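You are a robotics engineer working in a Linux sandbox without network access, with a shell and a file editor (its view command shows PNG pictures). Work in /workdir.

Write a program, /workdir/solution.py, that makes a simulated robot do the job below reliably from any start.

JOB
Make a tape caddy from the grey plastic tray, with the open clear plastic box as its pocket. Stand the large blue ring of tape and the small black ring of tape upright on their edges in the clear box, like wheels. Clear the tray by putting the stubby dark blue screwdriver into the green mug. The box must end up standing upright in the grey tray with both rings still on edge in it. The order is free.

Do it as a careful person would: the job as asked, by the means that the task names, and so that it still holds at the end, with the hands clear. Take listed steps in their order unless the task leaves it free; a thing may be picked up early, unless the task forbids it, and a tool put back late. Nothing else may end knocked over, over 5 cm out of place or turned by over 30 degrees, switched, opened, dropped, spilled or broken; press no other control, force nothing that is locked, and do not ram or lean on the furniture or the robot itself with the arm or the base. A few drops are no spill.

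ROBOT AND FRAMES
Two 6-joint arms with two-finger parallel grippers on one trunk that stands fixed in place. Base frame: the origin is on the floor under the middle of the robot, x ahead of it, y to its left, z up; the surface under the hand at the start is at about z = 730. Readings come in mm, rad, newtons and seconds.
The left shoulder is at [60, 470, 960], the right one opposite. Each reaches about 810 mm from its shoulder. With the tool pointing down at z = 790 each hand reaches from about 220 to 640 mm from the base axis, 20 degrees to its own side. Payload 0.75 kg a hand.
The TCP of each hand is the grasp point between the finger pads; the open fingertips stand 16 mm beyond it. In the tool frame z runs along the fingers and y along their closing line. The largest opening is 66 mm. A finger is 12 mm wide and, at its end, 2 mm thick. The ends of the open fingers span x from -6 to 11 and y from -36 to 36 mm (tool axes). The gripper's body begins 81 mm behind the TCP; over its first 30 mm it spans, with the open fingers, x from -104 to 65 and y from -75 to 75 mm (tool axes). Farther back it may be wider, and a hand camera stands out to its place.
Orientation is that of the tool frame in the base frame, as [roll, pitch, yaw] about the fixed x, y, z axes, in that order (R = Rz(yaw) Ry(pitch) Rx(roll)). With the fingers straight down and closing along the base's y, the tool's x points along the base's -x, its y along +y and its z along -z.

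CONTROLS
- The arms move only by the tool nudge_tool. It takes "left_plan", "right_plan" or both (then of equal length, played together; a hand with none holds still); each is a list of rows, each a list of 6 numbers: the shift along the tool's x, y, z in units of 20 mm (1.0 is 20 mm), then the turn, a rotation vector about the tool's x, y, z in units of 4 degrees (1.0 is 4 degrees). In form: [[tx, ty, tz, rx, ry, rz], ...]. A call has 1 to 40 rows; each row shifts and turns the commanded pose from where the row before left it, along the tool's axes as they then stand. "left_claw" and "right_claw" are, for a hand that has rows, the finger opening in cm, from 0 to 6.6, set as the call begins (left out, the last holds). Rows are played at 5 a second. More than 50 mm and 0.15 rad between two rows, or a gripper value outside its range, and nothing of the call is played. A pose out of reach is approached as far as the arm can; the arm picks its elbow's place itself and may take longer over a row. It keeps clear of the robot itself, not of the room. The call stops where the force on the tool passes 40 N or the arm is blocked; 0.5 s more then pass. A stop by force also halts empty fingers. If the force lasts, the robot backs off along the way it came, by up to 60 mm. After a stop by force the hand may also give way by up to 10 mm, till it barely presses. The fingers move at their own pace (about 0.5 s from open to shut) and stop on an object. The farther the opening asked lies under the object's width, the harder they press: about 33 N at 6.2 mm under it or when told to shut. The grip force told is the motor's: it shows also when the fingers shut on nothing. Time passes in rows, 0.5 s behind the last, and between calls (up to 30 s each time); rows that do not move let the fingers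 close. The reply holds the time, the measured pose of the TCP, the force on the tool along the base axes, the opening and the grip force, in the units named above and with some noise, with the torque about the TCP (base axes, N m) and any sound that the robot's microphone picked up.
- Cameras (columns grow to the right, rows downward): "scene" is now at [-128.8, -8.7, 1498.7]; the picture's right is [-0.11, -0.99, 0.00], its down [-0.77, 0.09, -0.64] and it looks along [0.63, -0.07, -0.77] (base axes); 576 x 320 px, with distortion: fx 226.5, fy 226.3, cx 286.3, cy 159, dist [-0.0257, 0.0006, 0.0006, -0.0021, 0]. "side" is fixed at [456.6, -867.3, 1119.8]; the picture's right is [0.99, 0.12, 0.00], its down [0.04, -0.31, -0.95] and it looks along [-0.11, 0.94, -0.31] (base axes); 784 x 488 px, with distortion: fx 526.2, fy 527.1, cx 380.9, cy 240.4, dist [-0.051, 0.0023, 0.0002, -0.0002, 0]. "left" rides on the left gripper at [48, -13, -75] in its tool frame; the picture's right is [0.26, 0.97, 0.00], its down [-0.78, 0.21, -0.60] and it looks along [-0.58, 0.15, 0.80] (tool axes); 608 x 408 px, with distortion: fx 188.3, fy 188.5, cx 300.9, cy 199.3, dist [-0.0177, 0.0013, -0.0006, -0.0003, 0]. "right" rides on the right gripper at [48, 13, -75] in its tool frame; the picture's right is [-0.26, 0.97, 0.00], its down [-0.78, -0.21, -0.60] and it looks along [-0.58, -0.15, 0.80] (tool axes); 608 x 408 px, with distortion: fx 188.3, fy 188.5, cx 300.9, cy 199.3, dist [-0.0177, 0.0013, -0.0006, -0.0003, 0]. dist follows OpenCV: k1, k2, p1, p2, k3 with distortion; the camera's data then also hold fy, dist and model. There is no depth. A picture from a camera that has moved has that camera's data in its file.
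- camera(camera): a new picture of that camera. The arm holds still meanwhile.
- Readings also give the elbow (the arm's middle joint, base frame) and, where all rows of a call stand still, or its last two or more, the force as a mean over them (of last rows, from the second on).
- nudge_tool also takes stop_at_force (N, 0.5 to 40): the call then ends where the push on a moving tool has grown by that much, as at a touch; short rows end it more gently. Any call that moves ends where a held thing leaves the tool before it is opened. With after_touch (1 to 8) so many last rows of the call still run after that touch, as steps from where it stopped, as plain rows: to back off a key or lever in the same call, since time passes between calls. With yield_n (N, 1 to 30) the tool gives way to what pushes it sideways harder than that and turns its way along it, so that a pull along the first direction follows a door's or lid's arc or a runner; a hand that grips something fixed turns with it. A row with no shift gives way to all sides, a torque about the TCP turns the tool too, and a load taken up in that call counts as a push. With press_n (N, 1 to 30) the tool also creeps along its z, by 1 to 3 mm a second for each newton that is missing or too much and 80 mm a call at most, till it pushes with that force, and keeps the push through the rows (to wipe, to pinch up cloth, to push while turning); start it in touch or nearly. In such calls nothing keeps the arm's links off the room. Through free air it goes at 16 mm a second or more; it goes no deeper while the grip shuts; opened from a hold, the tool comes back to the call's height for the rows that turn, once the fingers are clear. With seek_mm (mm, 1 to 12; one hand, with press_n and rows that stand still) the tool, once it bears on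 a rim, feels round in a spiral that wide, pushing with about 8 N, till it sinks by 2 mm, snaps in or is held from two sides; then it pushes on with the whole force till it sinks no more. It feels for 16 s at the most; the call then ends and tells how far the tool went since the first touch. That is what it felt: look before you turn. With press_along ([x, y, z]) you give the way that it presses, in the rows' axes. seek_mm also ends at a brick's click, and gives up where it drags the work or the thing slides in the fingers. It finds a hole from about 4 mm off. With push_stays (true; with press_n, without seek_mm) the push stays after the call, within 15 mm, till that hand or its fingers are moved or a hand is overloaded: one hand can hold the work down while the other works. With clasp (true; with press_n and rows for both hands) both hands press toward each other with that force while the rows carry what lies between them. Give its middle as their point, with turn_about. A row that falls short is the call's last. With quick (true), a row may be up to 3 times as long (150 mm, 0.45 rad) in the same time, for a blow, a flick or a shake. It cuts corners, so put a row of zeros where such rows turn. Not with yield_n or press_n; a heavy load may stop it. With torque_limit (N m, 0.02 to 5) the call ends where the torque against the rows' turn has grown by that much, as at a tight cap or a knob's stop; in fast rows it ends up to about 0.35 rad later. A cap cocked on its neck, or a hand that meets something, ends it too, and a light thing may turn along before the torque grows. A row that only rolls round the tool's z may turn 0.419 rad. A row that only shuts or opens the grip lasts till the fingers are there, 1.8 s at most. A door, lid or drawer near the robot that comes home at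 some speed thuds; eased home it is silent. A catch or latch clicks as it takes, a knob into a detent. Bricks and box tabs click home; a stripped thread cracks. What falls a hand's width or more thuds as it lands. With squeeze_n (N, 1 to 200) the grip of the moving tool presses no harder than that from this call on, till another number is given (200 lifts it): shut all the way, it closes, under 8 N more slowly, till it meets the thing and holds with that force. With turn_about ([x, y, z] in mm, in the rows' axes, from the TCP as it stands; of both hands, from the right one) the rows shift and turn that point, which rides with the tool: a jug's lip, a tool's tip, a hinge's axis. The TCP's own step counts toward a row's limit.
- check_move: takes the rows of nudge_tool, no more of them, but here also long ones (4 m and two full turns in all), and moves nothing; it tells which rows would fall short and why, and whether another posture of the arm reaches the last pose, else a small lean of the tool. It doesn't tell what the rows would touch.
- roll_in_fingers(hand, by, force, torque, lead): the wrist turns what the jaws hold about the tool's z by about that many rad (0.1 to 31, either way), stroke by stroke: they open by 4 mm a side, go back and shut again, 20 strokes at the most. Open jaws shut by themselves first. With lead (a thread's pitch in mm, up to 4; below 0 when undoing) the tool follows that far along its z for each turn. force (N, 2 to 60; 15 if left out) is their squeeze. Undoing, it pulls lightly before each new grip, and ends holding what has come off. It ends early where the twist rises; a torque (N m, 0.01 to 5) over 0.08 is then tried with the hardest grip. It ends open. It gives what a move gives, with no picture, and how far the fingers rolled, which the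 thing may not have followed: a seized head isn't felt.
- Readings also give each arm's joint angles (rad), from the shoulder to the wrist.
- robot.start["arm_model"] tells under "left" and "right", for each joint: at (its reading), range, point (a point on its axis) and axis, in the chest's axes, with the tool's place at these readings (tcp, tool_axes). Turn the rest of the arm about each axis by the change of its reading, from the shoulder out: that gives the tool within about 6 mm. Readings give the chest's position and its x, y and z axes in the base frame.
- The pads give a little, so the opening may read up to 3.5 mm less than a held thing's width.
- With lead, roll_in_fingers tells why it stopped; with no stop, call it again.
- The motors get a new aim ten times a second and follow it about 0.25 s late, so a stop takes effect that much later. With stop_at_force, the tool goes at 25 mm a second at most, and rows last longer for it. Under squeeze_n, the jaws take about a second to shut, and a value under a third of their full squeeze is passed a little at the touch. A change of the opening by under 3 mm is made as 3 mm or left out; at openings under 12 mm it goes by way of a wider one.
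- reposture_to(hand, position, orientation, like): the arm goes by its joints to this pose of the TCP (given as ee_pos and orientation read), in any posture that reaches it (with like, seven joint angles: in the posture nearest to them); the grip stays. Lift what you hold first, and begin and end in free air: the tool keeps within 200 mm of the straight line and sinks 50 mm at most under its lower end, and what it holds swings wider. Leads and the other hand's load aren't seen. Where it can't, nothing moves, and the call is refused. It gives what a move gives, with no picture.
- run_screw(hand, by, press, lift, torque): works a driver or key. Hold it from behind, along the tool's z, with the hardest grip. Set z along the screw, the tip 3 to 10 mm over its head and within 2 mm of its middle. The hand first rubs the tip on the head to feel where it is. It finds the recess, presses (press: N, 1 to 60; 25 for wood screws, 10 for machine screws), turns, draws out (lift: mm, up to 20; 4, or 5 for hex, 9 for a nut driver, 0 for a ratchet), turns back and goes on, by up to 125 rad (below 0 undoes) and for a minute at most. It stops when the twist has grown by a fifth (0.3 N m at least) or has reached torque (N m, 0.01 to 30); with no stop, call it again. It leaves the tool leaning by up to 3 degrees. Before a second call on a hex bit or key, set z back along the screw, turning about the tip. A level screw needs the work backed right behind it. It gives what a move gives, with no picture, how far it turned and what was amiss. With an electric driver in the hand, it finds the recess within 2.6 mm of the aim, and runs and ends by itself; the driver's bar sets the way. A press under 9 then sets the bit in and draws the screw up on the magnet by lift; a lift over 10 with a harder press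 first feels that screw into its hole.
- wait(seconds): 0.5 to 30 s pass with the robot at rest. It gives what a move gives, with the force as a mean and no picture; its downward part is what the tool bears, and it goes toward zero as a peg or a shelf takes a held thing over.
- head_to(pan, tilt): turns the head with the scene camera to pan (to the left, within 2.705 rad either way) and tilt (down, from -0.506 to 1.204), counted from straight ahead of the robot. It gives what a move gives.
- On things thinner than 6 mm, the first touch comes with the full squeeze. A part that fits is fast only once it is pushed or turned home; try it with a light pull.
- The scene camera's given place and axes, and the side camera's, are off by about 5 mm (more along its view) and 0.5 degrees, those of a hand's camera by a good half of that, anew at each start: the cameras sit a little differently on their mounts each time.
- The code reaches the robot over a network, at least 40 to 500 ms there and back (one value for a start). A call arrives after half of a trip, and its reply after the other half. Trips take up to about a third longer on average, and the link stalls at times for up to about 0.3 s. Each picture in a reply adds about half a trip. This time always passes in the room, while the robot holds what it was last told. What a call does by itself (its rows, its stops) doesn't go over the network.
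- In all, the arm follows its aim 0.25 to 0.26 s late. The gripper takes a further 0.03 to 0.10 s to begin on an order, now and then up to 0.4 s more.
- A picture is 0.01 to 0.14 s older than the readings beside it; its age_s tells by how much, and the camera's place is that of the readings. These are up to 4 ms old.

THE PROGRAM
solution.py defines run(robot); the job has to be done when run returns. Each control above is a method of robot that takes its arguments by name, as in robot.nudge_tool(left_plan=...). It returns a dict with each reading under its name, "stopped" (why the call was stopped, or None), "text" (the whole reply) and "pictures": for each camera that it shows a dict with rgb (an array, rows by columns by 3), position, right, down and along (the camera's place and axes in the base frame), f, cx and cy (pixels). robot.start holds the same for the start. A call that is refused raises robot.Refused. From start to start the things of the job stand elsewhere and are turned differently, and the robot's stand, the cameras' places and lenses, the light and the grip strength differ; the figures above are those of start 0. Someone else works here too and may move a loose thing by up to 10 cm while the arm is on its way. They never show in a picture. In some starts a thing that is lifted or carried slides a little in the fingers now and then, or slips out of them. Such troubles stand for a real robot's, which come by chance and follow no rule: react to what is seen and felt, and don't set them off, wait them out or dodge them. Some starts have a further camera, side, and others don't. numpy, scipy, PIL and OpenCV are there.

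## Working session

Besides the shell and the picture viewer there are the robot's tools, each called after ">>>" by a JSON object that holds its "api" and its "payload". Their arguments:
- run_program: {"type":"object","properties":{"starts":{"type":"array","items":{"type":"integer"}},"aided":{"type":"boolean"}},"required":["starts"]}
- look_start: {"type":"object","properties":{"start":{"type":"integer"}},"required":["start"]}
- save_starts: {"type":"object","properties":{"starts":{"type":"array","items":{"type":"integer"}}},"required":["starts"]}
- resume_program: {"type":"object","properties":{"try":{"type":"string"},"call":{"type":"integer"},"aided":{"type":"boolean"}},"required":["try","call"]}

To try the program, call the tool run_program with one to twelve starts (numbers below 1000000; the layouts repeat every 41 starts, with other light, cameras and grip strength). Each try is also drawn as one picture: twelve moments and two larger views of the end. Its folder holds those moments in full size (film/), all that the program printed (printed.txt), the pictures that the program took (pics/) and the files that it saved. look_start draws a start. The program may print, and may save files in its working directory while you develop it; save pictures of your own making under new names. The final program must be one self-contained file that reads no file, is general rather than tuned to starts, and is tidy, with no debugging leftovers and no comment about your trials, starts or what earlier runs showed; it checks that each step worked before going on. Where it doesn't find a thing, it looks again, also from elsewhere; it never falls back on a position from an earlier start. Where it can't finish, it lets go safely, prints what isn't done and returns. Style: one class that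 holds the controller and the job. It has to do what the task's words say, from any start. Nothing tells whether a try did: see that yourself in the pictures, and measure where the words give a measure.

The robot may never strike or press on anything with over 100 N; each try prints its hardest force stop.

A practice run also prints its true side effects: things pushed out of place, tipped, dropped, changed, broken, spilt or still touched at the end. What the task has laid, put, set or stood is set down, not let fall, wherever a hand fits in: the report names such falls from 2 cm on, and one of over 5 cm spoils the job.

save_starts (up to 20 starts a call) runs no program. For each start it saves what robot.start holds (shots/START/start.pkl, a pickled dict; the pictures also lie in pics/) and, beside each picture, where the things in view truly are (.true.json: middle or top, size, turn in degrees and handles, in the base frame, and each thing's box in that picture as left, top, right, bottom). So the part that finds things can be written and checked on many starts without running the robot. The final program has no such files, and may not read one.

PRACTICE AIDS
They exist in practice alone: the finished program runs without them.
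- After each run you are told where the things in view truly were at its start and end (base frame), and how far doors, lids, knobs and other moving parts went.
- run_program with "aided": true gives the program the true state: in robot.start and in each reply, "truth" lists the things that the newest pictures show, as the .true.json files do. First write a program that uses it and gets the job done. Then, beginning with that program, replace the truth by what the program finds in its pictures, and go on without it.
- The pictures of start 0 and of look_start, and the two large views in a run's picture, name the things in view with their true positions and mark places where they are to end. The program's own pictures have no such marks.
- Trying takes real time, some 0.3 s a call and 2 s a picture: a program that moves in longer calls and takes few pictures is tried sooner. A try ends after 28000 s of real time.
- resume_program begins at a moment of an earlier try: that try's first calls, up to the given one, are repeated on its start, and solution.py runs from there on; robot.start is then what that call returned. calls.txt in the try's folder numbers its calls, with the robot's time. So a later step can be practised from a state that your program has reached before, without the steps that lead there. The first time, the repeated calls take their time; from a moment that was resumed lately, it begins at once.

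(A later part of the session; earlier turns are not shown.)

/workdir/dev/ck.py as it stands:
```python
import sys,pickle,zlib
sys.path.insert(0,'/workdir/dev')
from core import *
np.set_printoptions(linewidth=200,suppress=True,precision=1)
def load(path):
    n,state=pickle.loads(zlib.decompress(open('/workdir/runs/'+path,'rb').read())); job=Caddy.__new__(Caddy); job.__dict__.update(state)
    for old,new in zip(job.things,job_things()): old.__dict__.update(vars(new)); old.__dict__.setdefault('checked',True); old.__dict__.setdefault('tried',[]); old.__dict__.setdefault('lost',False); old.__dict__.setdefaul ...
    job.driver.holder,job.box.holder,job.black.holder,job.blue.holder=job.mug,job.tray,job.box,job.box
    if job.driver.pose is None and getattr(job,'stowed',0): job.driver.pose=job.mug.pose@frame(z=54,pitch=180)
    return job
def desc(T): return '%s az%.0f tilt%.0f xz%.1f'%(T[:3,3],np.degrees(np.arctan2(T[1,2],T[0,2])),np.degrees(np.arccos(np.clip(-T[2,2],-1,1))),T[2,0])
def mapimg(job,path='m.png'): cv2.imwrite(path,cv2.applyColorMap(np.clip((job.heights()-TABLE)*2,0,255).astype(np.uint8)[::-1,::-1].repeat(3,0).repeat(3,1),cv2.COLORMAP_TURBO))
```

View /workdir/dev/m.png

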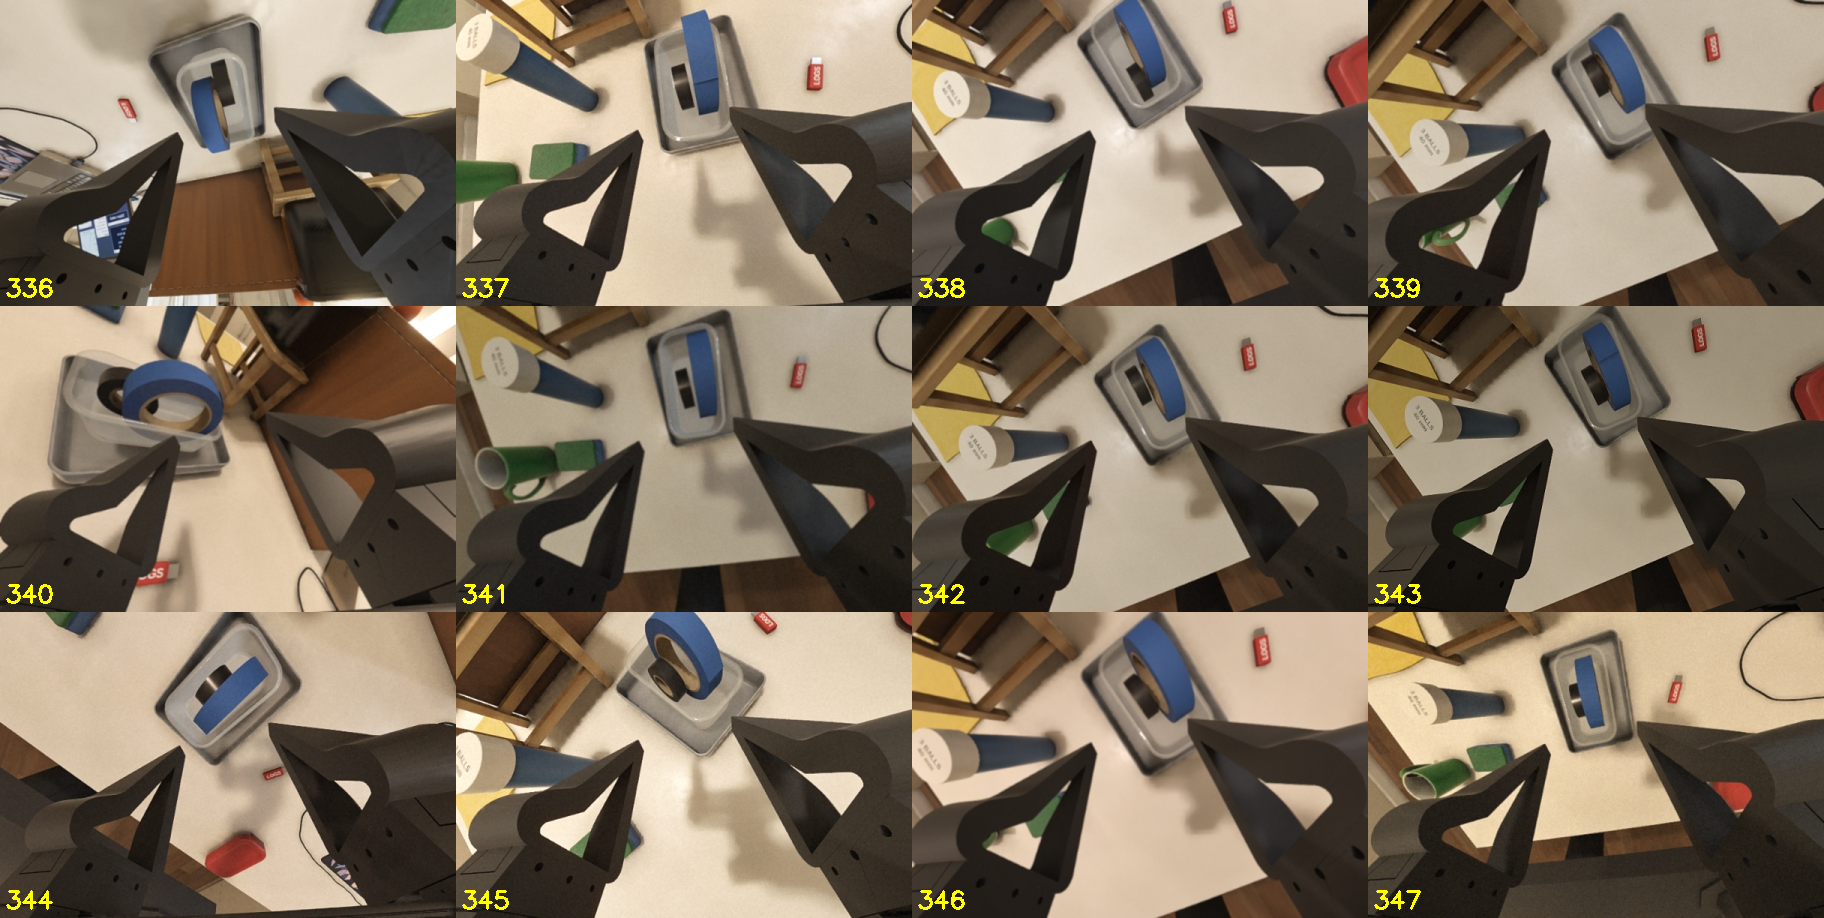

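>>> {"api": "run_program", "payload": {"starts": [348,349,350,351,352,353,354,355,356,357,358,359]}}

```text
start 348: the program ran to its end; ended at 425 s after 176 calls; force stops 0; side effects: none; picture: runs/057_start348/film.png
truly, at the start (base frame, mm): masking tape middle [395.0, -88.0, 742.0], turned 132.0 degrees; spares box top [289.0, -327.0, 734.0], turned 114.0 degrees; insulating tape middle [452.0, -389.0, 739.0], turned -132.0 degrees; stubby screwdriver middle [610.0, -200.0, 750.0], turned 180.0 degrees; mug middle [498.0, 232.0, 777.0], turned -86.0 degrees; spares box middle [289.0, -327.0, 760.0], turned 114.0 degrees; ball tray top [610.0, -200.0, 734.0], turned -90.0 degrees; lid middle [350.0, -500.0, 748.0], turned 180.0 degrees; sponge middle [545.0, 80.0, 746.0]; ball tube cap middle [660.0, 20.0, 868.0], turned 180.0 degrees; usb stick middle [586.0, -375.0, 734.0], turned -110.0 degrees
truly, at the end (base frame, mm): masking tape middle [603.0, -215.0, 794.0], turned 0.0 degrees; spares box top [607.0, -199.0, 738.0], turned -180.0 degrees; insulating tape middle [571.0, -187.0, 769.0], turned -179.0 degrees; stubby screwdriver middle [501.0, 255.0, 783.0], turned 80.0 degrees; mug middle [499.0, 232.0, 777.0], turned -86.0 degrees; spares box middle [607.0, -199.0, 764.0], turned -180.0 degrees; ball tray top [610.0, -201.0, 734.0], turned -90.0 degrees; lid middle [350.0, -500.0, 748.0], turned 180.0 degrees
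truly, parts that move: space bar slides from 0 (shut) to 1 (open) mm: -0 at the start, -0 to -0 on the way, -0 at the end
the black ring has moved

start 349: the program ran to its end; ended at 479 s after 183 calls; force stops 0; side effects: none; picture: runs/057_start349/film.png
truly, at the start (base frame, mm): masking tape middle [360.0, 42.0, 742.0], turned 95.0 degrees; spares box top [362.0, -222.0, 734.0], turned 163.0 degrees; insulating tape middle [480.0, -340.0, 739.0], turned -93.0 degrees; stubby screwdriver middle [660.0, -150.0, 750.0], turned 180.0 degrees; mug middle [596.0, 285.0, 777.0], turned -35.0 degrees; spares box middle [362.0, -222.0, 760.0], turned 163.0 degrees; ball tray top [660.0, -150.0, 734.0], turned -90.0 degrees; sponge middle [595.0, 130.0, 746.0]; ball tube cap middle [710.0, 70.0, 868.0], turned 180.0 degrees; lid middle [400.0, -450.0, 748.0], turned 180.0 degrees; ball tube middle [710.0, 70.0, 797.0], turned 180.0 degrees
truly, at the end (base frame, mm): masking tape middle [664.0, -157.0, 792.0], turned -1.0 degrees; spares box top [655.0, -143.0, 738.0], turned -5.0 degrees; insulating tape middle [659.0, -132.0, 769.0], turned 0.0 degrees; stubby screwdriver middle [642.0, 307.0, 784.0], turned 32.0 degrees; mug middle [648.0, 292.0, 777.0], turned -34.0 degrees; spares box middle [655.0, -143.0, 764.0], turned -5.0 degrees; ball tray top [660.0, -150.0, 734.0], turned -90.0 degrees; lid middle [400.0, -450.0, 748.0], turned 180.0 degrees
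truly, parts that move: top pedestal drawer slides from 0 (shut) to 455 (open) mm: 0 at the start, 0 to 0 on the way, 0 at the end

start 350: the program ran to its end; ended at 483 s after 181 calls; force stops 0; side effects: none; picture: runs/057_start350/film.png
truly, at the start (base frame, mm): masking tape middle [443.0, 54.0, 742.0], turned 13.0 degrees; spares box top [402.0, -189.0, 734.0], turned -10.0 degrees; insulating tape middle [547.0, -356.0, 739.0], turned -23.0 degrees; stubby screwdriver middle [660.0, -150.0, 750.0], turned 180.0 degrees; mug middle [485.0, 277.0, 777.0], turned 178.0 degrees; spares box middle [402.0, -189.0, 760.0], turned -10.0 degrees; ball tray top [660.0, -150.0, 734.0], turned -90.0 degrees
truly, at the end (base frame, mm): masking tape middle [664.0, -160.0, 794.0], turned -179.0 degrees; spares box top [650.0, -146.0, 738.0], turned 175.0 degrees; insulating tape middle [665.0, -132.0, 769.0], turned -3.0 degrees; stubby screwdriver middle [443.0, 290.0, 784.0], turned 105.0 degrees; mug middle [427.0, 285.0, 777.0], turned 173.0 degrees; spares box middle [650.0, -146.0, 764.0], turned 175.0 degrees; ball tray top [663.0, -151.0, 734.0], turned -90.0 degrees; lid middle [400.0, -450.0, 748.0], turned 180.0 degrees
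truly, parts that move: top pedestal drawer slides from 0 (shut) to 455 (open) mm: 0 at the start, 0 to 0 on the way, 0 at the end

start 351: the program ran to its end; ended at 398 s after 170 calls; force stops 0; side effects: none; picture: runs/057_start351/film.png
truly, at the start (base frame, mm): masking tape middle [378.0, -58.0, 742.0], turned -88.0 degrees; spares box top [377.0, -229.0, 734.0], turned 33.0 degrees; insulating tape middle [410.0, -362.0, 739.0], turned 82.0 degrees; stubby screwdriver middle [610.0, -200.0, 750.0], turned 180.0 degrees; mug middle [543.0, 206.0, 777.0], turned -154.0 degrees; spares box middle [377.0, -229.0, 760.0], turned 33.0 degrees; ball tray top [610.0, -200.0, 734.0], turned -90.0 degrees; sponge middle [545.0, 80.0, 746.0]; ball tube cap middle [660.0, 20.0, 868.0], turned 180.0 degrees; ball tube middle [660.0, 20.0, 797.0], turned 180.0 degrees; ball tray middle [610.0, -200.0, 746.0], turned -90.0 degrees
truly, at the end (base frame, mm): masking tape middle [605.0, -211.0, 792.0], turned -4.0 degrees; spares box top [607.0, -199.0, 738.0], turned 176.0 degrees; insulating tape middle [591.0, -184.0, 769.0], turned 176.0 degrees; stubby screwdriver middle [562.0, 209.0, 783.0], turned -69.0 degrees; mug middle [543.0, 206.0, 777.0], turned -154.0 degrees; spares box middle [607.0, -199.0, 764.0], turned 176.0 degrees; ball tray top [609.0, -201.0, 734.0], turned -90.0 degrees; lid middle [350.0, -500.0, 748.0], turned 180.0 degrees

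start 352: the program ran to its end; ended at 402 s after 174 calls; force stops 0; side effects: none; picture: runs/057_start352/film.png
truly, at the start (base frame, mm): masking tape middle [275.0, 37.0, 742.0], turned -4.0 degrees; spares box top [317.0, -192.0, 734.0], turned 137.0 degrees; insulating tape middle [461.0, -285.0, 739.0], turned -64.0 degrees; stubby screwdriver middle [610.0, -150.0, 750.0], turned -180.0 degrees; mug middle [595.0, 277.0, 777.0], turned -26.0 degrees; spares box middle [317.0, -192.0, 760.0], turned 137.0 degrees; ball tray top [610.0, -150.0, 734.0], turned -90.0 degrees; sponge middle [545.0, 130.0, 746.0]; ball tube cap middle [660.0, 70.0, 868.0], turned -180.0 degrees
truly, at the end (base frame, mm): masking tape middle [611.0, -158.0, 792.0], turned 178.0 degrees; spares box top [607.0, -145.0, 738.0], turned -2.0 degrees; insulating tape middle [607.0, -130.0, 769.0], turned -2.0 degrees; stubby screwdriver middle [586.0, 292.0, 784.0], turned 62.0 degrees; mug middle [595.0, 277.0, 777.0], turned -26.0 degrees; spares box middle [607.0, -145.0, 764.0], turned -2.0 degrees; ball tray top [612.0, -150.0, 734.0], turned -90.0 degrees; lid middle [350.0, -450.0, 748.0], turned -180.0 degrees

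start 353: the program ran to its end; ended at 437 s after 174 calls; force stops 0; side effects: none; picture: runs/057_start353/film.png
truly, at the start (base frame, mm): masking tape middle [312.0, -24.0, 742.0], turned 71.0 degrees; spares box top [358.0, -214.0, 734.0], turned -132.0 degrees; insulating tape middle [582.0, -412.0, 739.0], turned 95.0 degrees; stubby screwdriver middle [610.0, -150.0, 750.0], turned 180.0 degrees; mug middle [447.0, 326.0, 777.0], turned -75.0 degrees; spares box middle [358.0, -214.0, 760.0], turned -132.0 degrees; ball tray top [610.0, -150.0, 734.0], turned -90.0 degrees; lid middle [350.0, -450.0, 748.0], turned 180.0 degrees; usb stick middle [586.0, -325.0, 734.0], turned -110.0 degrees; sponge middle [545.0, 130.0, 746.0]; ball tube cap middle [660.0, 70.0, 868.0], turned 180.0 degrees; ball tray middle [610.0, -150.0, 746.0], turned -90.0 degrees
truly, at the end (base frame, mm): masking tape middle [618.0, -160.0, 792.0], turned 178.0 degrees; spares box top [609.0, -147.0, 738.0], turned 2.0 degrees; insulating tape middle [629.0, -131.0, 769.0], turned 2.0 degrees; stubby screwdriver middle [449.0, 352.0, 784.0], turned 60.0 degrees; mug middle [447.0, 326.0, 777.0], turned -75.0 degrees; spares box middle [609.0, -147.0, 764.0], turned 2.0 degrees; ball tray top [610.0, -151.0, 734.0], turned -90.0 degrees; lid middle [350.0, -450.0, 748.0], turned 180.0 degrees
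truly, parts that move: space bar slides from 0 (shut) to 1 (open) mm: -0 at the start, -0 to -0 on the way, -0 at the end

start 354: the program ran to its end; ended at 502 s after 174 calls; force stops 0; side effects: none; picture: runs/057_start354/film.png
truly, at the start (base frame, mm): masking tape middle [365.0, 49.0, 742.0], turned 19.0 degrees; spares box top [353.0, -333.0, 734.0], turned 179.0 degrees; insulating tape middle [495.0, -355.0, 739.0], turned 17.0 degrees; stubby screwdriver middle [610.0, -200.0, 750.0], turned 180.0 degrees; mug middle [553.0, 276.0, 777.0], turned 97.0 degrees; spares box middle [353.0, -333.0, 760.0], turned 179.0 degrees; ball tray top [610.0, -200.0, 734.0], turned -90.0 degrees; sponge middle [545.0, 80.0, 746.0]; ball tube cap middle [660.0, 20.0, 868.0], turned 180.0 degrees; ball tube middle [660.0, 20.0, 797.0], turned 180.0 degrees
truly, at the end (base frame, mm): masking tape middle [365.0, 49.0, 742.0], turned 19.0 degrees; spares box top [353.0, -333.0, 734.0], turned 179.0 degrees; insulating tape middle [495.0, -355.0, 739.0], turned 17.0 degrees; stubby screwdriver middle [552.0, -142.0, 764.0], turned 174.0 degrees; mug middle [553.0, 276.0, 777.0], turned 97.0 degrees; spares box middle [353.0, -333.0, 760.0], turned 179.0 degrees; ball tray top [636.0, -196.0, 734.0], turned -93.0 degrees; lid middle [350.0, -500.0, 748.0], turned 180.0 degrees
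the screwdriver slipped out of the fingers
the grip missed the screwdriver
the screwdriver is not where it was
the grip missed the screwdriver
something is in the way of the screwdriver
there is no way to move the screwdriver
there is no way to move the screwdriver
there is no way to move the screwdriver
the grip missed the screwdriver
the grip missed the screwdriver
the screwdriver is not where it was
the screwdriver is not where it was
the grip missed the screwdriver
not done: the screwdriver is not seen to stand in the mug
not done: the box is not seen to stand in the tray
not done: the black ring is not seen to stand in the box
not done: the blue ring is not seen to stand in the box

start 355: the program ran to its end; ended at 499 s after 195 calls; force stops 0; side effects: none; picture: runs/057_start355/film.png
truly, at the start (base frame, mm): masking tape middle [468.0, 37.0, 742.0], turned 169.0 degrees; spares box top [459.0, -180.0, 734.0], turned -75.0 degrees; insulating tape middle [454.0, -420.0, 739.0], turned -110.0 degrees; stubby screwdriver middle [660.0, -250.0, 750.0], turned -180.0 degrees; mug middle [533.0, 232.0, 777.0], turned -63.0 degrees; spares box middle [459.0, -180.0, 760.0], turned -75.0 degrees; ball tray top [660.0, -250.0, 734.0], turned -90.0 degrees; lid middle [400.0, -550.0, 748.0], turned -180.0 degrees; ball tray middle [660.0, -250.0, 746.0], turned -90.0 degrees; usb stick middle [636.0, -425.0, 734.0], turned -110.0 degrees; sponge middle [595.0, 30.0, 746.0]; ball tube cap middle [710.0, -30.0, 868.0], turned -180.0 degrees
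truly, at the end (base frame, mm): masking tape middle [661.0, -258.0, 792.0], turned -5.0 degrees; spares box top [659.0, -243.0, 738.0], turned -6.0 degrees; insulating tape middle [688.0, -233.0, 769.0], turned 174.0 degrees; stubby screwdriver middle [531.0, 252.0, 783.0], turned 52.0 degrees; mug middle [533.0, 232.0, 777.0], turned -63.0 degrees; spares box middle [659.0, -243.0, 764.0], turned -6.0 degrees; ball tray top [666.0, -243.0, 734.0], turned -89.0 degrees; lid middle [400.0, -550.0, 748.0], turned -180.0 degrees
truly, parts that move: top pedestal drawer slides from 0 (shut) to 455 (open) mm: 0 at the start, 0 to 0 on the way, 0 at the end; space bar slides from 0 (shut) to 1 (open) mm: -0 at the start, -0 to -0 on the way, -0 at the end

start 356: the program ran to its end; ended at 457 s after 177 calls; force stops 0; side effects: none; picture: runs/057_start356/film.png
truly, at the start (base frame, mm): masking tape middle [357.0, 26.0, 742.0], turned 180.0 degrees; spares box top [404.0, -279.0, 734.0], turned -85.0 degrees; insulating tape middle [541.0, -412.0, 739.0], turned -116.0 degrees; stubby screwdriver middle [660.0, -200.0, 750.0], turned 180.0 degrees; mug middle [537.0, 272.0, 777.0], turned 127.0 degrees; spares box middle [404.0, -279.0, 760.0], turned -85.0 degrees; ball tray top [660.0, -200.0, 734.0], turned -90.0 degrees; sponge middle [595.0, 80.0, 746.0]; ball tube cap middle [710.0, 20.0, 868.0], turned 180.0 degrees; lid middle [400.0, -500.0, 748.0], turned 180.0 degrees; ball tube middle [710.0, 20.0, 797.0], turned 180.0 degrees
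truly, at the end (base frame, mm): masking tape middle [659.0, -204.0, 792.0], turned -1.0 degrees; spares box top [655.0, -188.0, 738.0], turned -5.0 degrees; insulating tape middle [659.0, -177.0, 769.0], turned 179.0 degrees; stubby screwdriver middle [551.0, 264.0, 784.0], turned 65.0 degrees; mug middle [537.0, 272.0, 777.0], turned 127.0 degrees; spares box middle [655.0, -188.0, 764.0], turned -5.0 degrees; ball tray top [660.0, -200.0, 734.0], turned -90.0 degrees; lid middle [400.0, -500.0, 748.0], turned 180.0 degrees
truly, parts that move: top pedestal drawer slides from 0 (shut) to 455 (open) mm: 0 at the start, 0 to 0 on the way, 0 at the end

start 357: the program ran to its end; ended at 507 s after 198 calls; force stops 0; side effects: none; picture: runs/057_start357/film.png
truly, at the start (base frame, mm): masking tape middle [349.0, -76.0, 742.0], turned 6.0 degrees; spares box top [357.0, -299.0, 734.0], turned 140.0 degrees; insulating tape middle [525.0, -497.0, 739.0], turned -117.0 degrees; stubby screwdriver middle [610.0, -250.0, 750.0], turned 180.0 degrees; mug middle [504.0, 195.0, 777.0], turned -171.0 degrees; spares box middle [357.0, -299.0, 760.0], turned 140.0 degrees; ball tray top [610.0, -250.0, 734.0], turned -90.0 degrees; sponge middle [545.0, 30.0, 746.0]; ball tube cap middle [660.0, -30.0, 868.0], turned 180.0 degrees; ball tube middle [660.0, -30.0, 797.0], turned 180.0 degrees
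truly, at the end (base frame, mm): masking tape middle [606.0, -273.0, 792.0], turned -179.0 degrees; spares box top [604.0, -252.0, 738.0], turned 1.0 degrees; insulating tape middle [604.0, -238.0, 769.0], turned -179.0 degrees; stubby screwdriver middle [526.0, 204.0, 783.0], turned 56.0 degrees; mug middle [504.0, 195.0, 777.0], turned -171.0 degrees; spares box middle [604.0, -252.0, 764.0], turned 1.0 degrees; ball tray top [608.0, -251.0, 734.0], turned -90.0 degrees; lid middle [350.0, -550.0, 748.0], turned 180.0 degrees
truly, parts that move: space bar slides from 0 (shut) to 1 (open) mm: -0 at the start, -0 to -0 on the way, -0 at the end

start 358: the program ran to its end; ended at 497 s after 203 calls; force stops 0; side effects: none; picture: runs/057_start358/film.png
truly, at the start (base frame, mm): masking tape middle [437.0, 145.0, 742.0], turned 18.0 degrees; spares box top [356.0, -170.0, 734.0], turned 149.0 degrees; insulating tape middle [516.0, -272.0, 739.0], turned 83.0 degrees; stubby screwdriver middle [660.0, -150.0, 750.0], turned -180.0 degrees; mug middle [599.0, 325.0, 777.0], turned -5.0 degrees; spares box middle [356.0, -170.0, 760.0], turned 149.0 degrees; ball tray top [660.0, -150.0, 734.0], turned -90.0 degrees; sponge middle [595.0, 130.0, 746.0]; lid middle [400.0, -450.0, 748.0], turned -180.0 degrees; ball tube cap middle [710.0, 70.0, 868.0], turned -180.0 degrees; usb stick middle [636.0, -325.0, 734.0], turned -110.0 degrees; ball tray middle [660.0, -150.0, 746.0], turned -90.0 degrees; ball tube middle [710.0, 70.0, 797.0], turned -180.0 degrees
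truly, at the end (base frame, mm): masking tape middle [656.0, -154.0, 792.0], turned -180.0 degrees; spares box top [650.0, -143.0, 738.0], turned -3.0 degrees; insulating tape middle [658.0, -128.0, 769.0], turned 0.0 degrees; stubby screwdriver middle [583.0, 334.0, 784.0], turned 67.0 degrees; mug middle [599.0, 325.0, 777.0], turned -5.0 degrees; spares box middle [650.0, -143.0, 764.0], turned -3.0 degrees; ball tray top [660.0, -150.0, 734.0], turned -90.0 degrees; lid middle [400.0, -450.0, 748.0], turned -180.0 degrees
truly, parts that move: top pedestal drawer slides from 0 (shut) to 455 (open) mm: 0 at the start, 0 to 0 on the way, 0 at the end
the black ring has moved

start 359: the program ran to its end; ended at 428 s after 173 calls; force stops 0; side effects: none; picture: runs/057_start359/film.png
truly, at the start (base frame, mm): masking tape middle [400.0, 12.0, 742.0], turned 171.0 degrees; spares box top [419.0, -229.0, 734.0], turned -91.0 degrees; insulating tape middle [529.0, -357.0, 739.0], turned 71.0 degrees; stubby screwdriver middle [660.0, -200.0, 750.0], turned 180.0 degrees; mug middle [546.0, 246.0, 777.0], turned 110.0 degrees; spares box middle [419.0, -229.0, 760.0], turned -91.0 degrees; ball tray top [660.0, -200.0, 734.0], turned -90.0 degrees; lid middle [400.0, -500.0, 748.0], turned 180.0 degrees; usb stick middle [636.0, -375.0, 734.0], turned -110.0 degrees; sponge middle [595.0, 80.0, 746.0]
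truly, at the end (base frame, mm): masking tape middle [661.0, -207.0, 792.0], turned 1.0 degrees; spares box top [654.0, -191.0, 738.0], turned -4.0 degrees; insulating tape middle [656.0, -179.0, 769.0], turned 1.0 degrees; stubby screwdriver middle [560.0, 231.0, 784.0], turned 35.0 degrees; mug middle [546.0, 246.0, 777.0], turned 110.0 degrees; spares box middle [654.0, -191.0, 764.0], turned -4.0 degrees; ball tray top [660.0, -201.0, 734.0], turned -90.0 degrees; lid middle [400.0, -500.0, 748.0], turned 180.0 degrees
truly, parts that move: top pedestal drawer slides from 0 (shut) to 455 (open) mm: 0 at the start, 0 to 0 on the way, 0 at the end
```

```bash
cd /workdir/dev; cat mp.py; ls ../runs/057_start354/pics | grep png | tr '\n' ' '; cat ../runs/057_start354/calls.txt | cut -c1-150 | sed -n 25,110p
```

```text
import sys,glob,cv2,numpy as np,json,os
from ck import *
d='/workdir/runs/%s/'%sys.argv[1]; a,b=int(sys.argv[2]),int(sys.argv[3])
fs=[f for f in sorted(glob.glob(d+'pics/*.png')) if not os.path.basename(f).startswith('000')]
calls=[l.split() for l in open(d+'calls.txt')]; cams=[(c[0],c[1]) for c in calls if c[-1]=='camera']
ims=[]
for f,c in list(zip(fs,cams))[a:b]:
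    n=os.path.basename(f)[:-4]; im=cv2.resize(cv2.imread(f),(456,306),interpolation=cv2.INTER_AREA); cv2.putText(im,'call %s %ss'%c,(5,296),0,.6,(0,255,255),2); ims.append(im)
    p=json.load(open(f[:-3]+'json')); C=Caddy.told_pose(p); s=1 if 'right' in n else -1
    M=rigid(Rotation.from_matrix(np.array([[-0.26*s,0.97,0],[-0.78,-0.21*s,-0.6],[-0.58,-0.15*s,0.8]]).T).as_matrix(),np.array([48,13*s,-75.]))
    print(c,n,desc(C@inv(M)))
while len(ims)%4: ims.append(ims[0]*0)
cv2.imwrite('m.png',np.vstack([np.hstack(ims[i:i+4]) for i in range(0,len(ims),4)])); print(len(fs),len(cams))
000_left.png 000_right.png 000_scene.png 000_side.png 008_scene.png 011_left.png 014_left.png 018_right.png 021_right.png 024_right.png 026_right.png 029_right.png 031_right.png 034_scene.png 037_left.png 043_right.png 045_right.png 051_right.png 058_right.png 062_right.png 068_right.png 079_right.png 081_right.png 084_right.png 089_right.png 093_right.png 096_right.png 111_right.png 113_right.png 116_right.png 127_right.png 129_right.png 131_right.png 135_right.png 137_right.png 139_right.png 143_right.png 145_right.png 155_right.png 159_right.png 161_right.png 173_right.png 175_right.png 177_right.png 182_right.png 186_right.png 188_right.png 194_right.png 197_right.png 199_right.png 209_right.png 25 72.2 s camera
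26 81.1 s nudge_tool
27 81.3 s camera
28 92.8 s nudge_tool
29 101.5 s nudge_tool
30 102.5 s nudge_tool
31 102.6 s camera
32 104.6 s nudge_tool
33 104.7 s camera
34 106.1 s nudge_tool
35 107.9 s nudge_tool
36 109.6 s nudge_tool
37 111.4 s nudge_tool
38 111.5 s camera
39 116.3 s nudge_tool
40 118.8 s nudge_tool
41 127.5 s nudge_tool
42 129.7 s nudge_tool
43 129.8 s camera
44 141.7 s nudge_tool
45 145.4 s nudge_tool
46 145.5 s camera
47 147.9 s nudge_tool
48 148.9 s nudge_tool
49 150.0 s nudge_tool
50 151.0 s nudge_tool
51 151.1 s camera
52 153.5 s nudge_tool
53 154.6 s nudge_tool
54 156.4 s nudge_tool
55 158.0 s nudge_tool
56 159.7 s nudge_tool
57 161.9 s nudge_tool
58 164.3 s nudge_tool
59 169.4 s nudge_tool
60 169.6 s camera
61 176.2 s nudge_tool
62 176.3 s camera
63 179.9 s nudge_tool
64 180.0 s camera
65 184.0 s nudge_tool
66 192.8 s nudge_tool
67 198.8 s nudge_tool
68 198.9 s camera
69 210.0 s nudge_tool
70 216.2 s nudge_tool
71 216.3 s camera
72 218.8 s nudge_tool
73 219.8 s nudge_tool
74 219.9 s camera
75 221.6 s nudge_tool
76 222.7 s nudge_tool
77 223.7 s nudge_tool
78 225.5 s nudge_tool
79 227.2 s nudge_tool
80 228.8 s nudge_tool
81 231.0 s nudge_tool
82 233.5 s nudge_tool
83 235.9 s nudge_tool
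84 244.6 s nudge_tool
85 249.7 s nudge_tool
86 249.8 s camera
87 257.5 s nudge_tool
88 257.6 s camera
89 259.9 s nudge_tool
90 260.9 s nudge_tool
91 261.0 s camera
92 262.6 s nudge_tool
93 263.7 s nudge_tool
94 264.7 s nudge_tool
95 265.8 s nudge_tool
96 267.8 s nudge_tool
97 270.2 s nudge_tool
98 272.7 s nudge_tool
99 278.0 s nudge_tool
100 278.1 s camera
101 282.6 s nudge_tool
102 282.8 s camera
103 287.5 s nudge_tool
104 287.6 s camera
105 297.7 s nudge_tool
106 304.9 s nudge_tool
107 305.0 s camera
108 307.9 s nudge_tool
109 308.0 s camera
110 311.7 s nudge_tool
```

View /workdir/runs/057_start354/film.png

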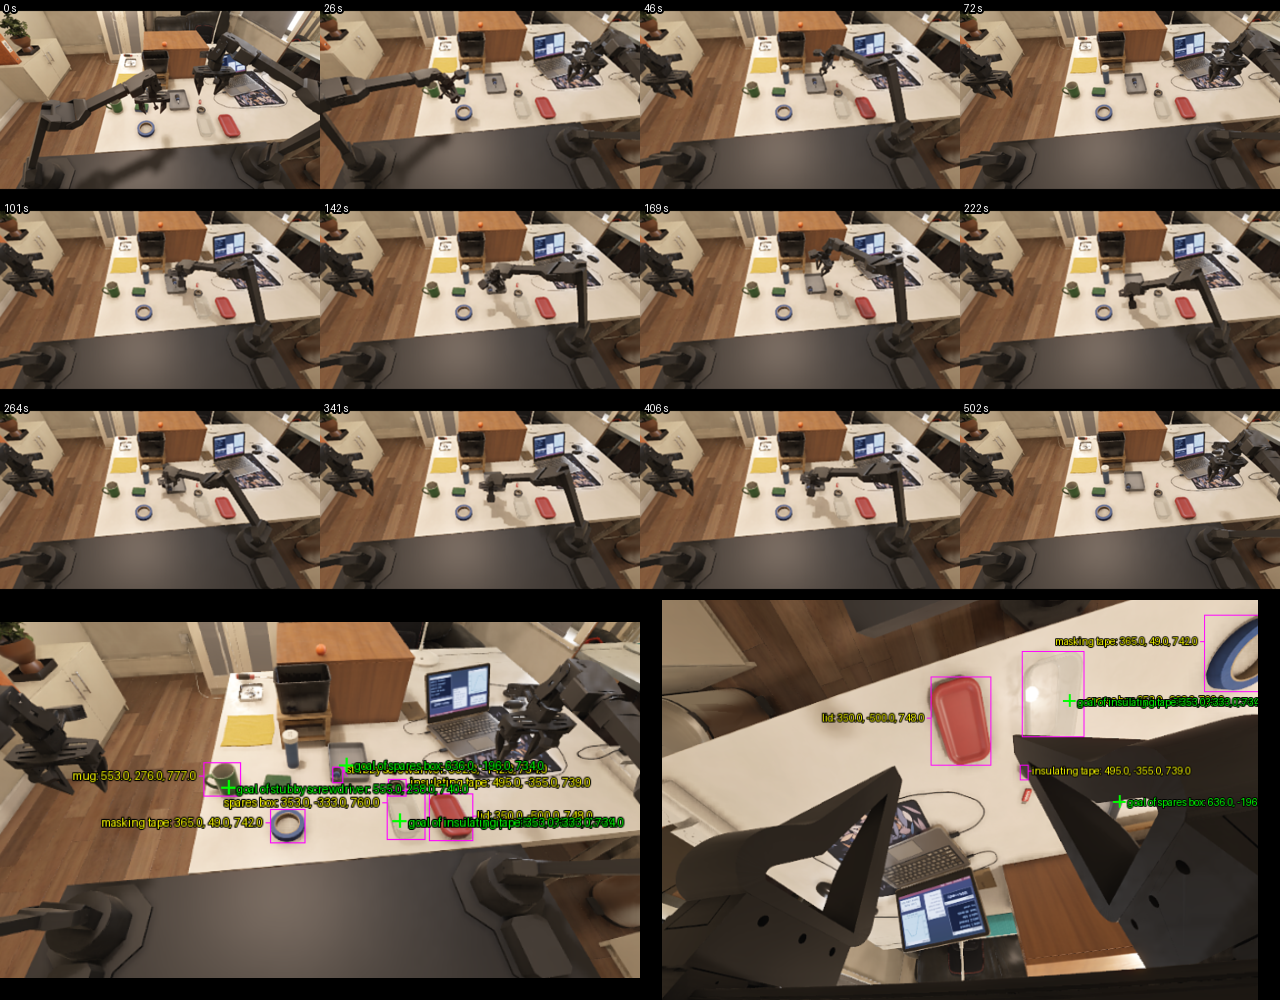

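```bash
cd /workdir/dev; python3 mp.py 057_start354 11 31
```

```text
('31', '102.6') 043_right [ 587.6 -187.   838.9] az-3 tilt31 xz0.5
('33', '104.7') 045_right [ 611.3 -186.7  786.8] az-4 tilt31 xz0.5
('38', '111.5') 051_right [ 630.6 -187.8  786.7] az-4 tilt30 xz0.5
('43', '129.8') 058_right [ 485.2 -192.1  905. ] az124 tilt24 xz0.4
('46', '145.5') 062_right [ 453.9 -126.1  858.2] az-6 tilt30 xz0.5
('51', '151.1') 068_right [ 472.6 -136.2  793. ] az-2 tilt28 xz0.5
('60', '169.6') 079_right [ 530.5 -199.5  922.1] az94 tilt9 xz-0.2
('62', '176.3') 081_right [ 445.6 -134.8  842.4] az7 tilt30 xz0.5
('64', '180.0') 084_right [ 467.1 -129.5  790.8] az7 tilt29 xz0.5
('68', '198.9') 089_right [ 465.8 -222.6  904.8] az58 tilt27 xz0.4
('71', '216.3') 093_right [ 449.  -105.8  840.8] az-23 tilt37 xz0.6
('74', '219.9') 096_right [ 471.9 -132.2  793.7] az-12 tilt35 xz0.5
('86', '249.8') 111_right [ 535.4 -243.   898.5] az104 tilt25 xz0.4
('88', '257.6') 113_right [ 529.  -126.6  849.5] az-37 tilt24 xz-0.3
('91', '261.0') 116_right [ 542.3 -139.1  795.9] az-34 tilt23 xz-0.3
('100', '278.1') 127_right [ 537.5 -207.5  922.9] az97 tilt9 xz-0.2
('102', '282.8') 129_right [ 493.8 -120.1  932.7] az-41 tilt21 xz0.4
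('104', '287.6') 131_right [ 454.8 -168.5  913.9] az17 tilt32 xz0.5
('107', '305.0') 135_right [ 497.3 -203.9  868.3] az59 tilt27 xz0.5
('109', '308.0') 137_right [ 521.1 -183.6  927.4] az41 tilt13 xz0.2
47 47
```

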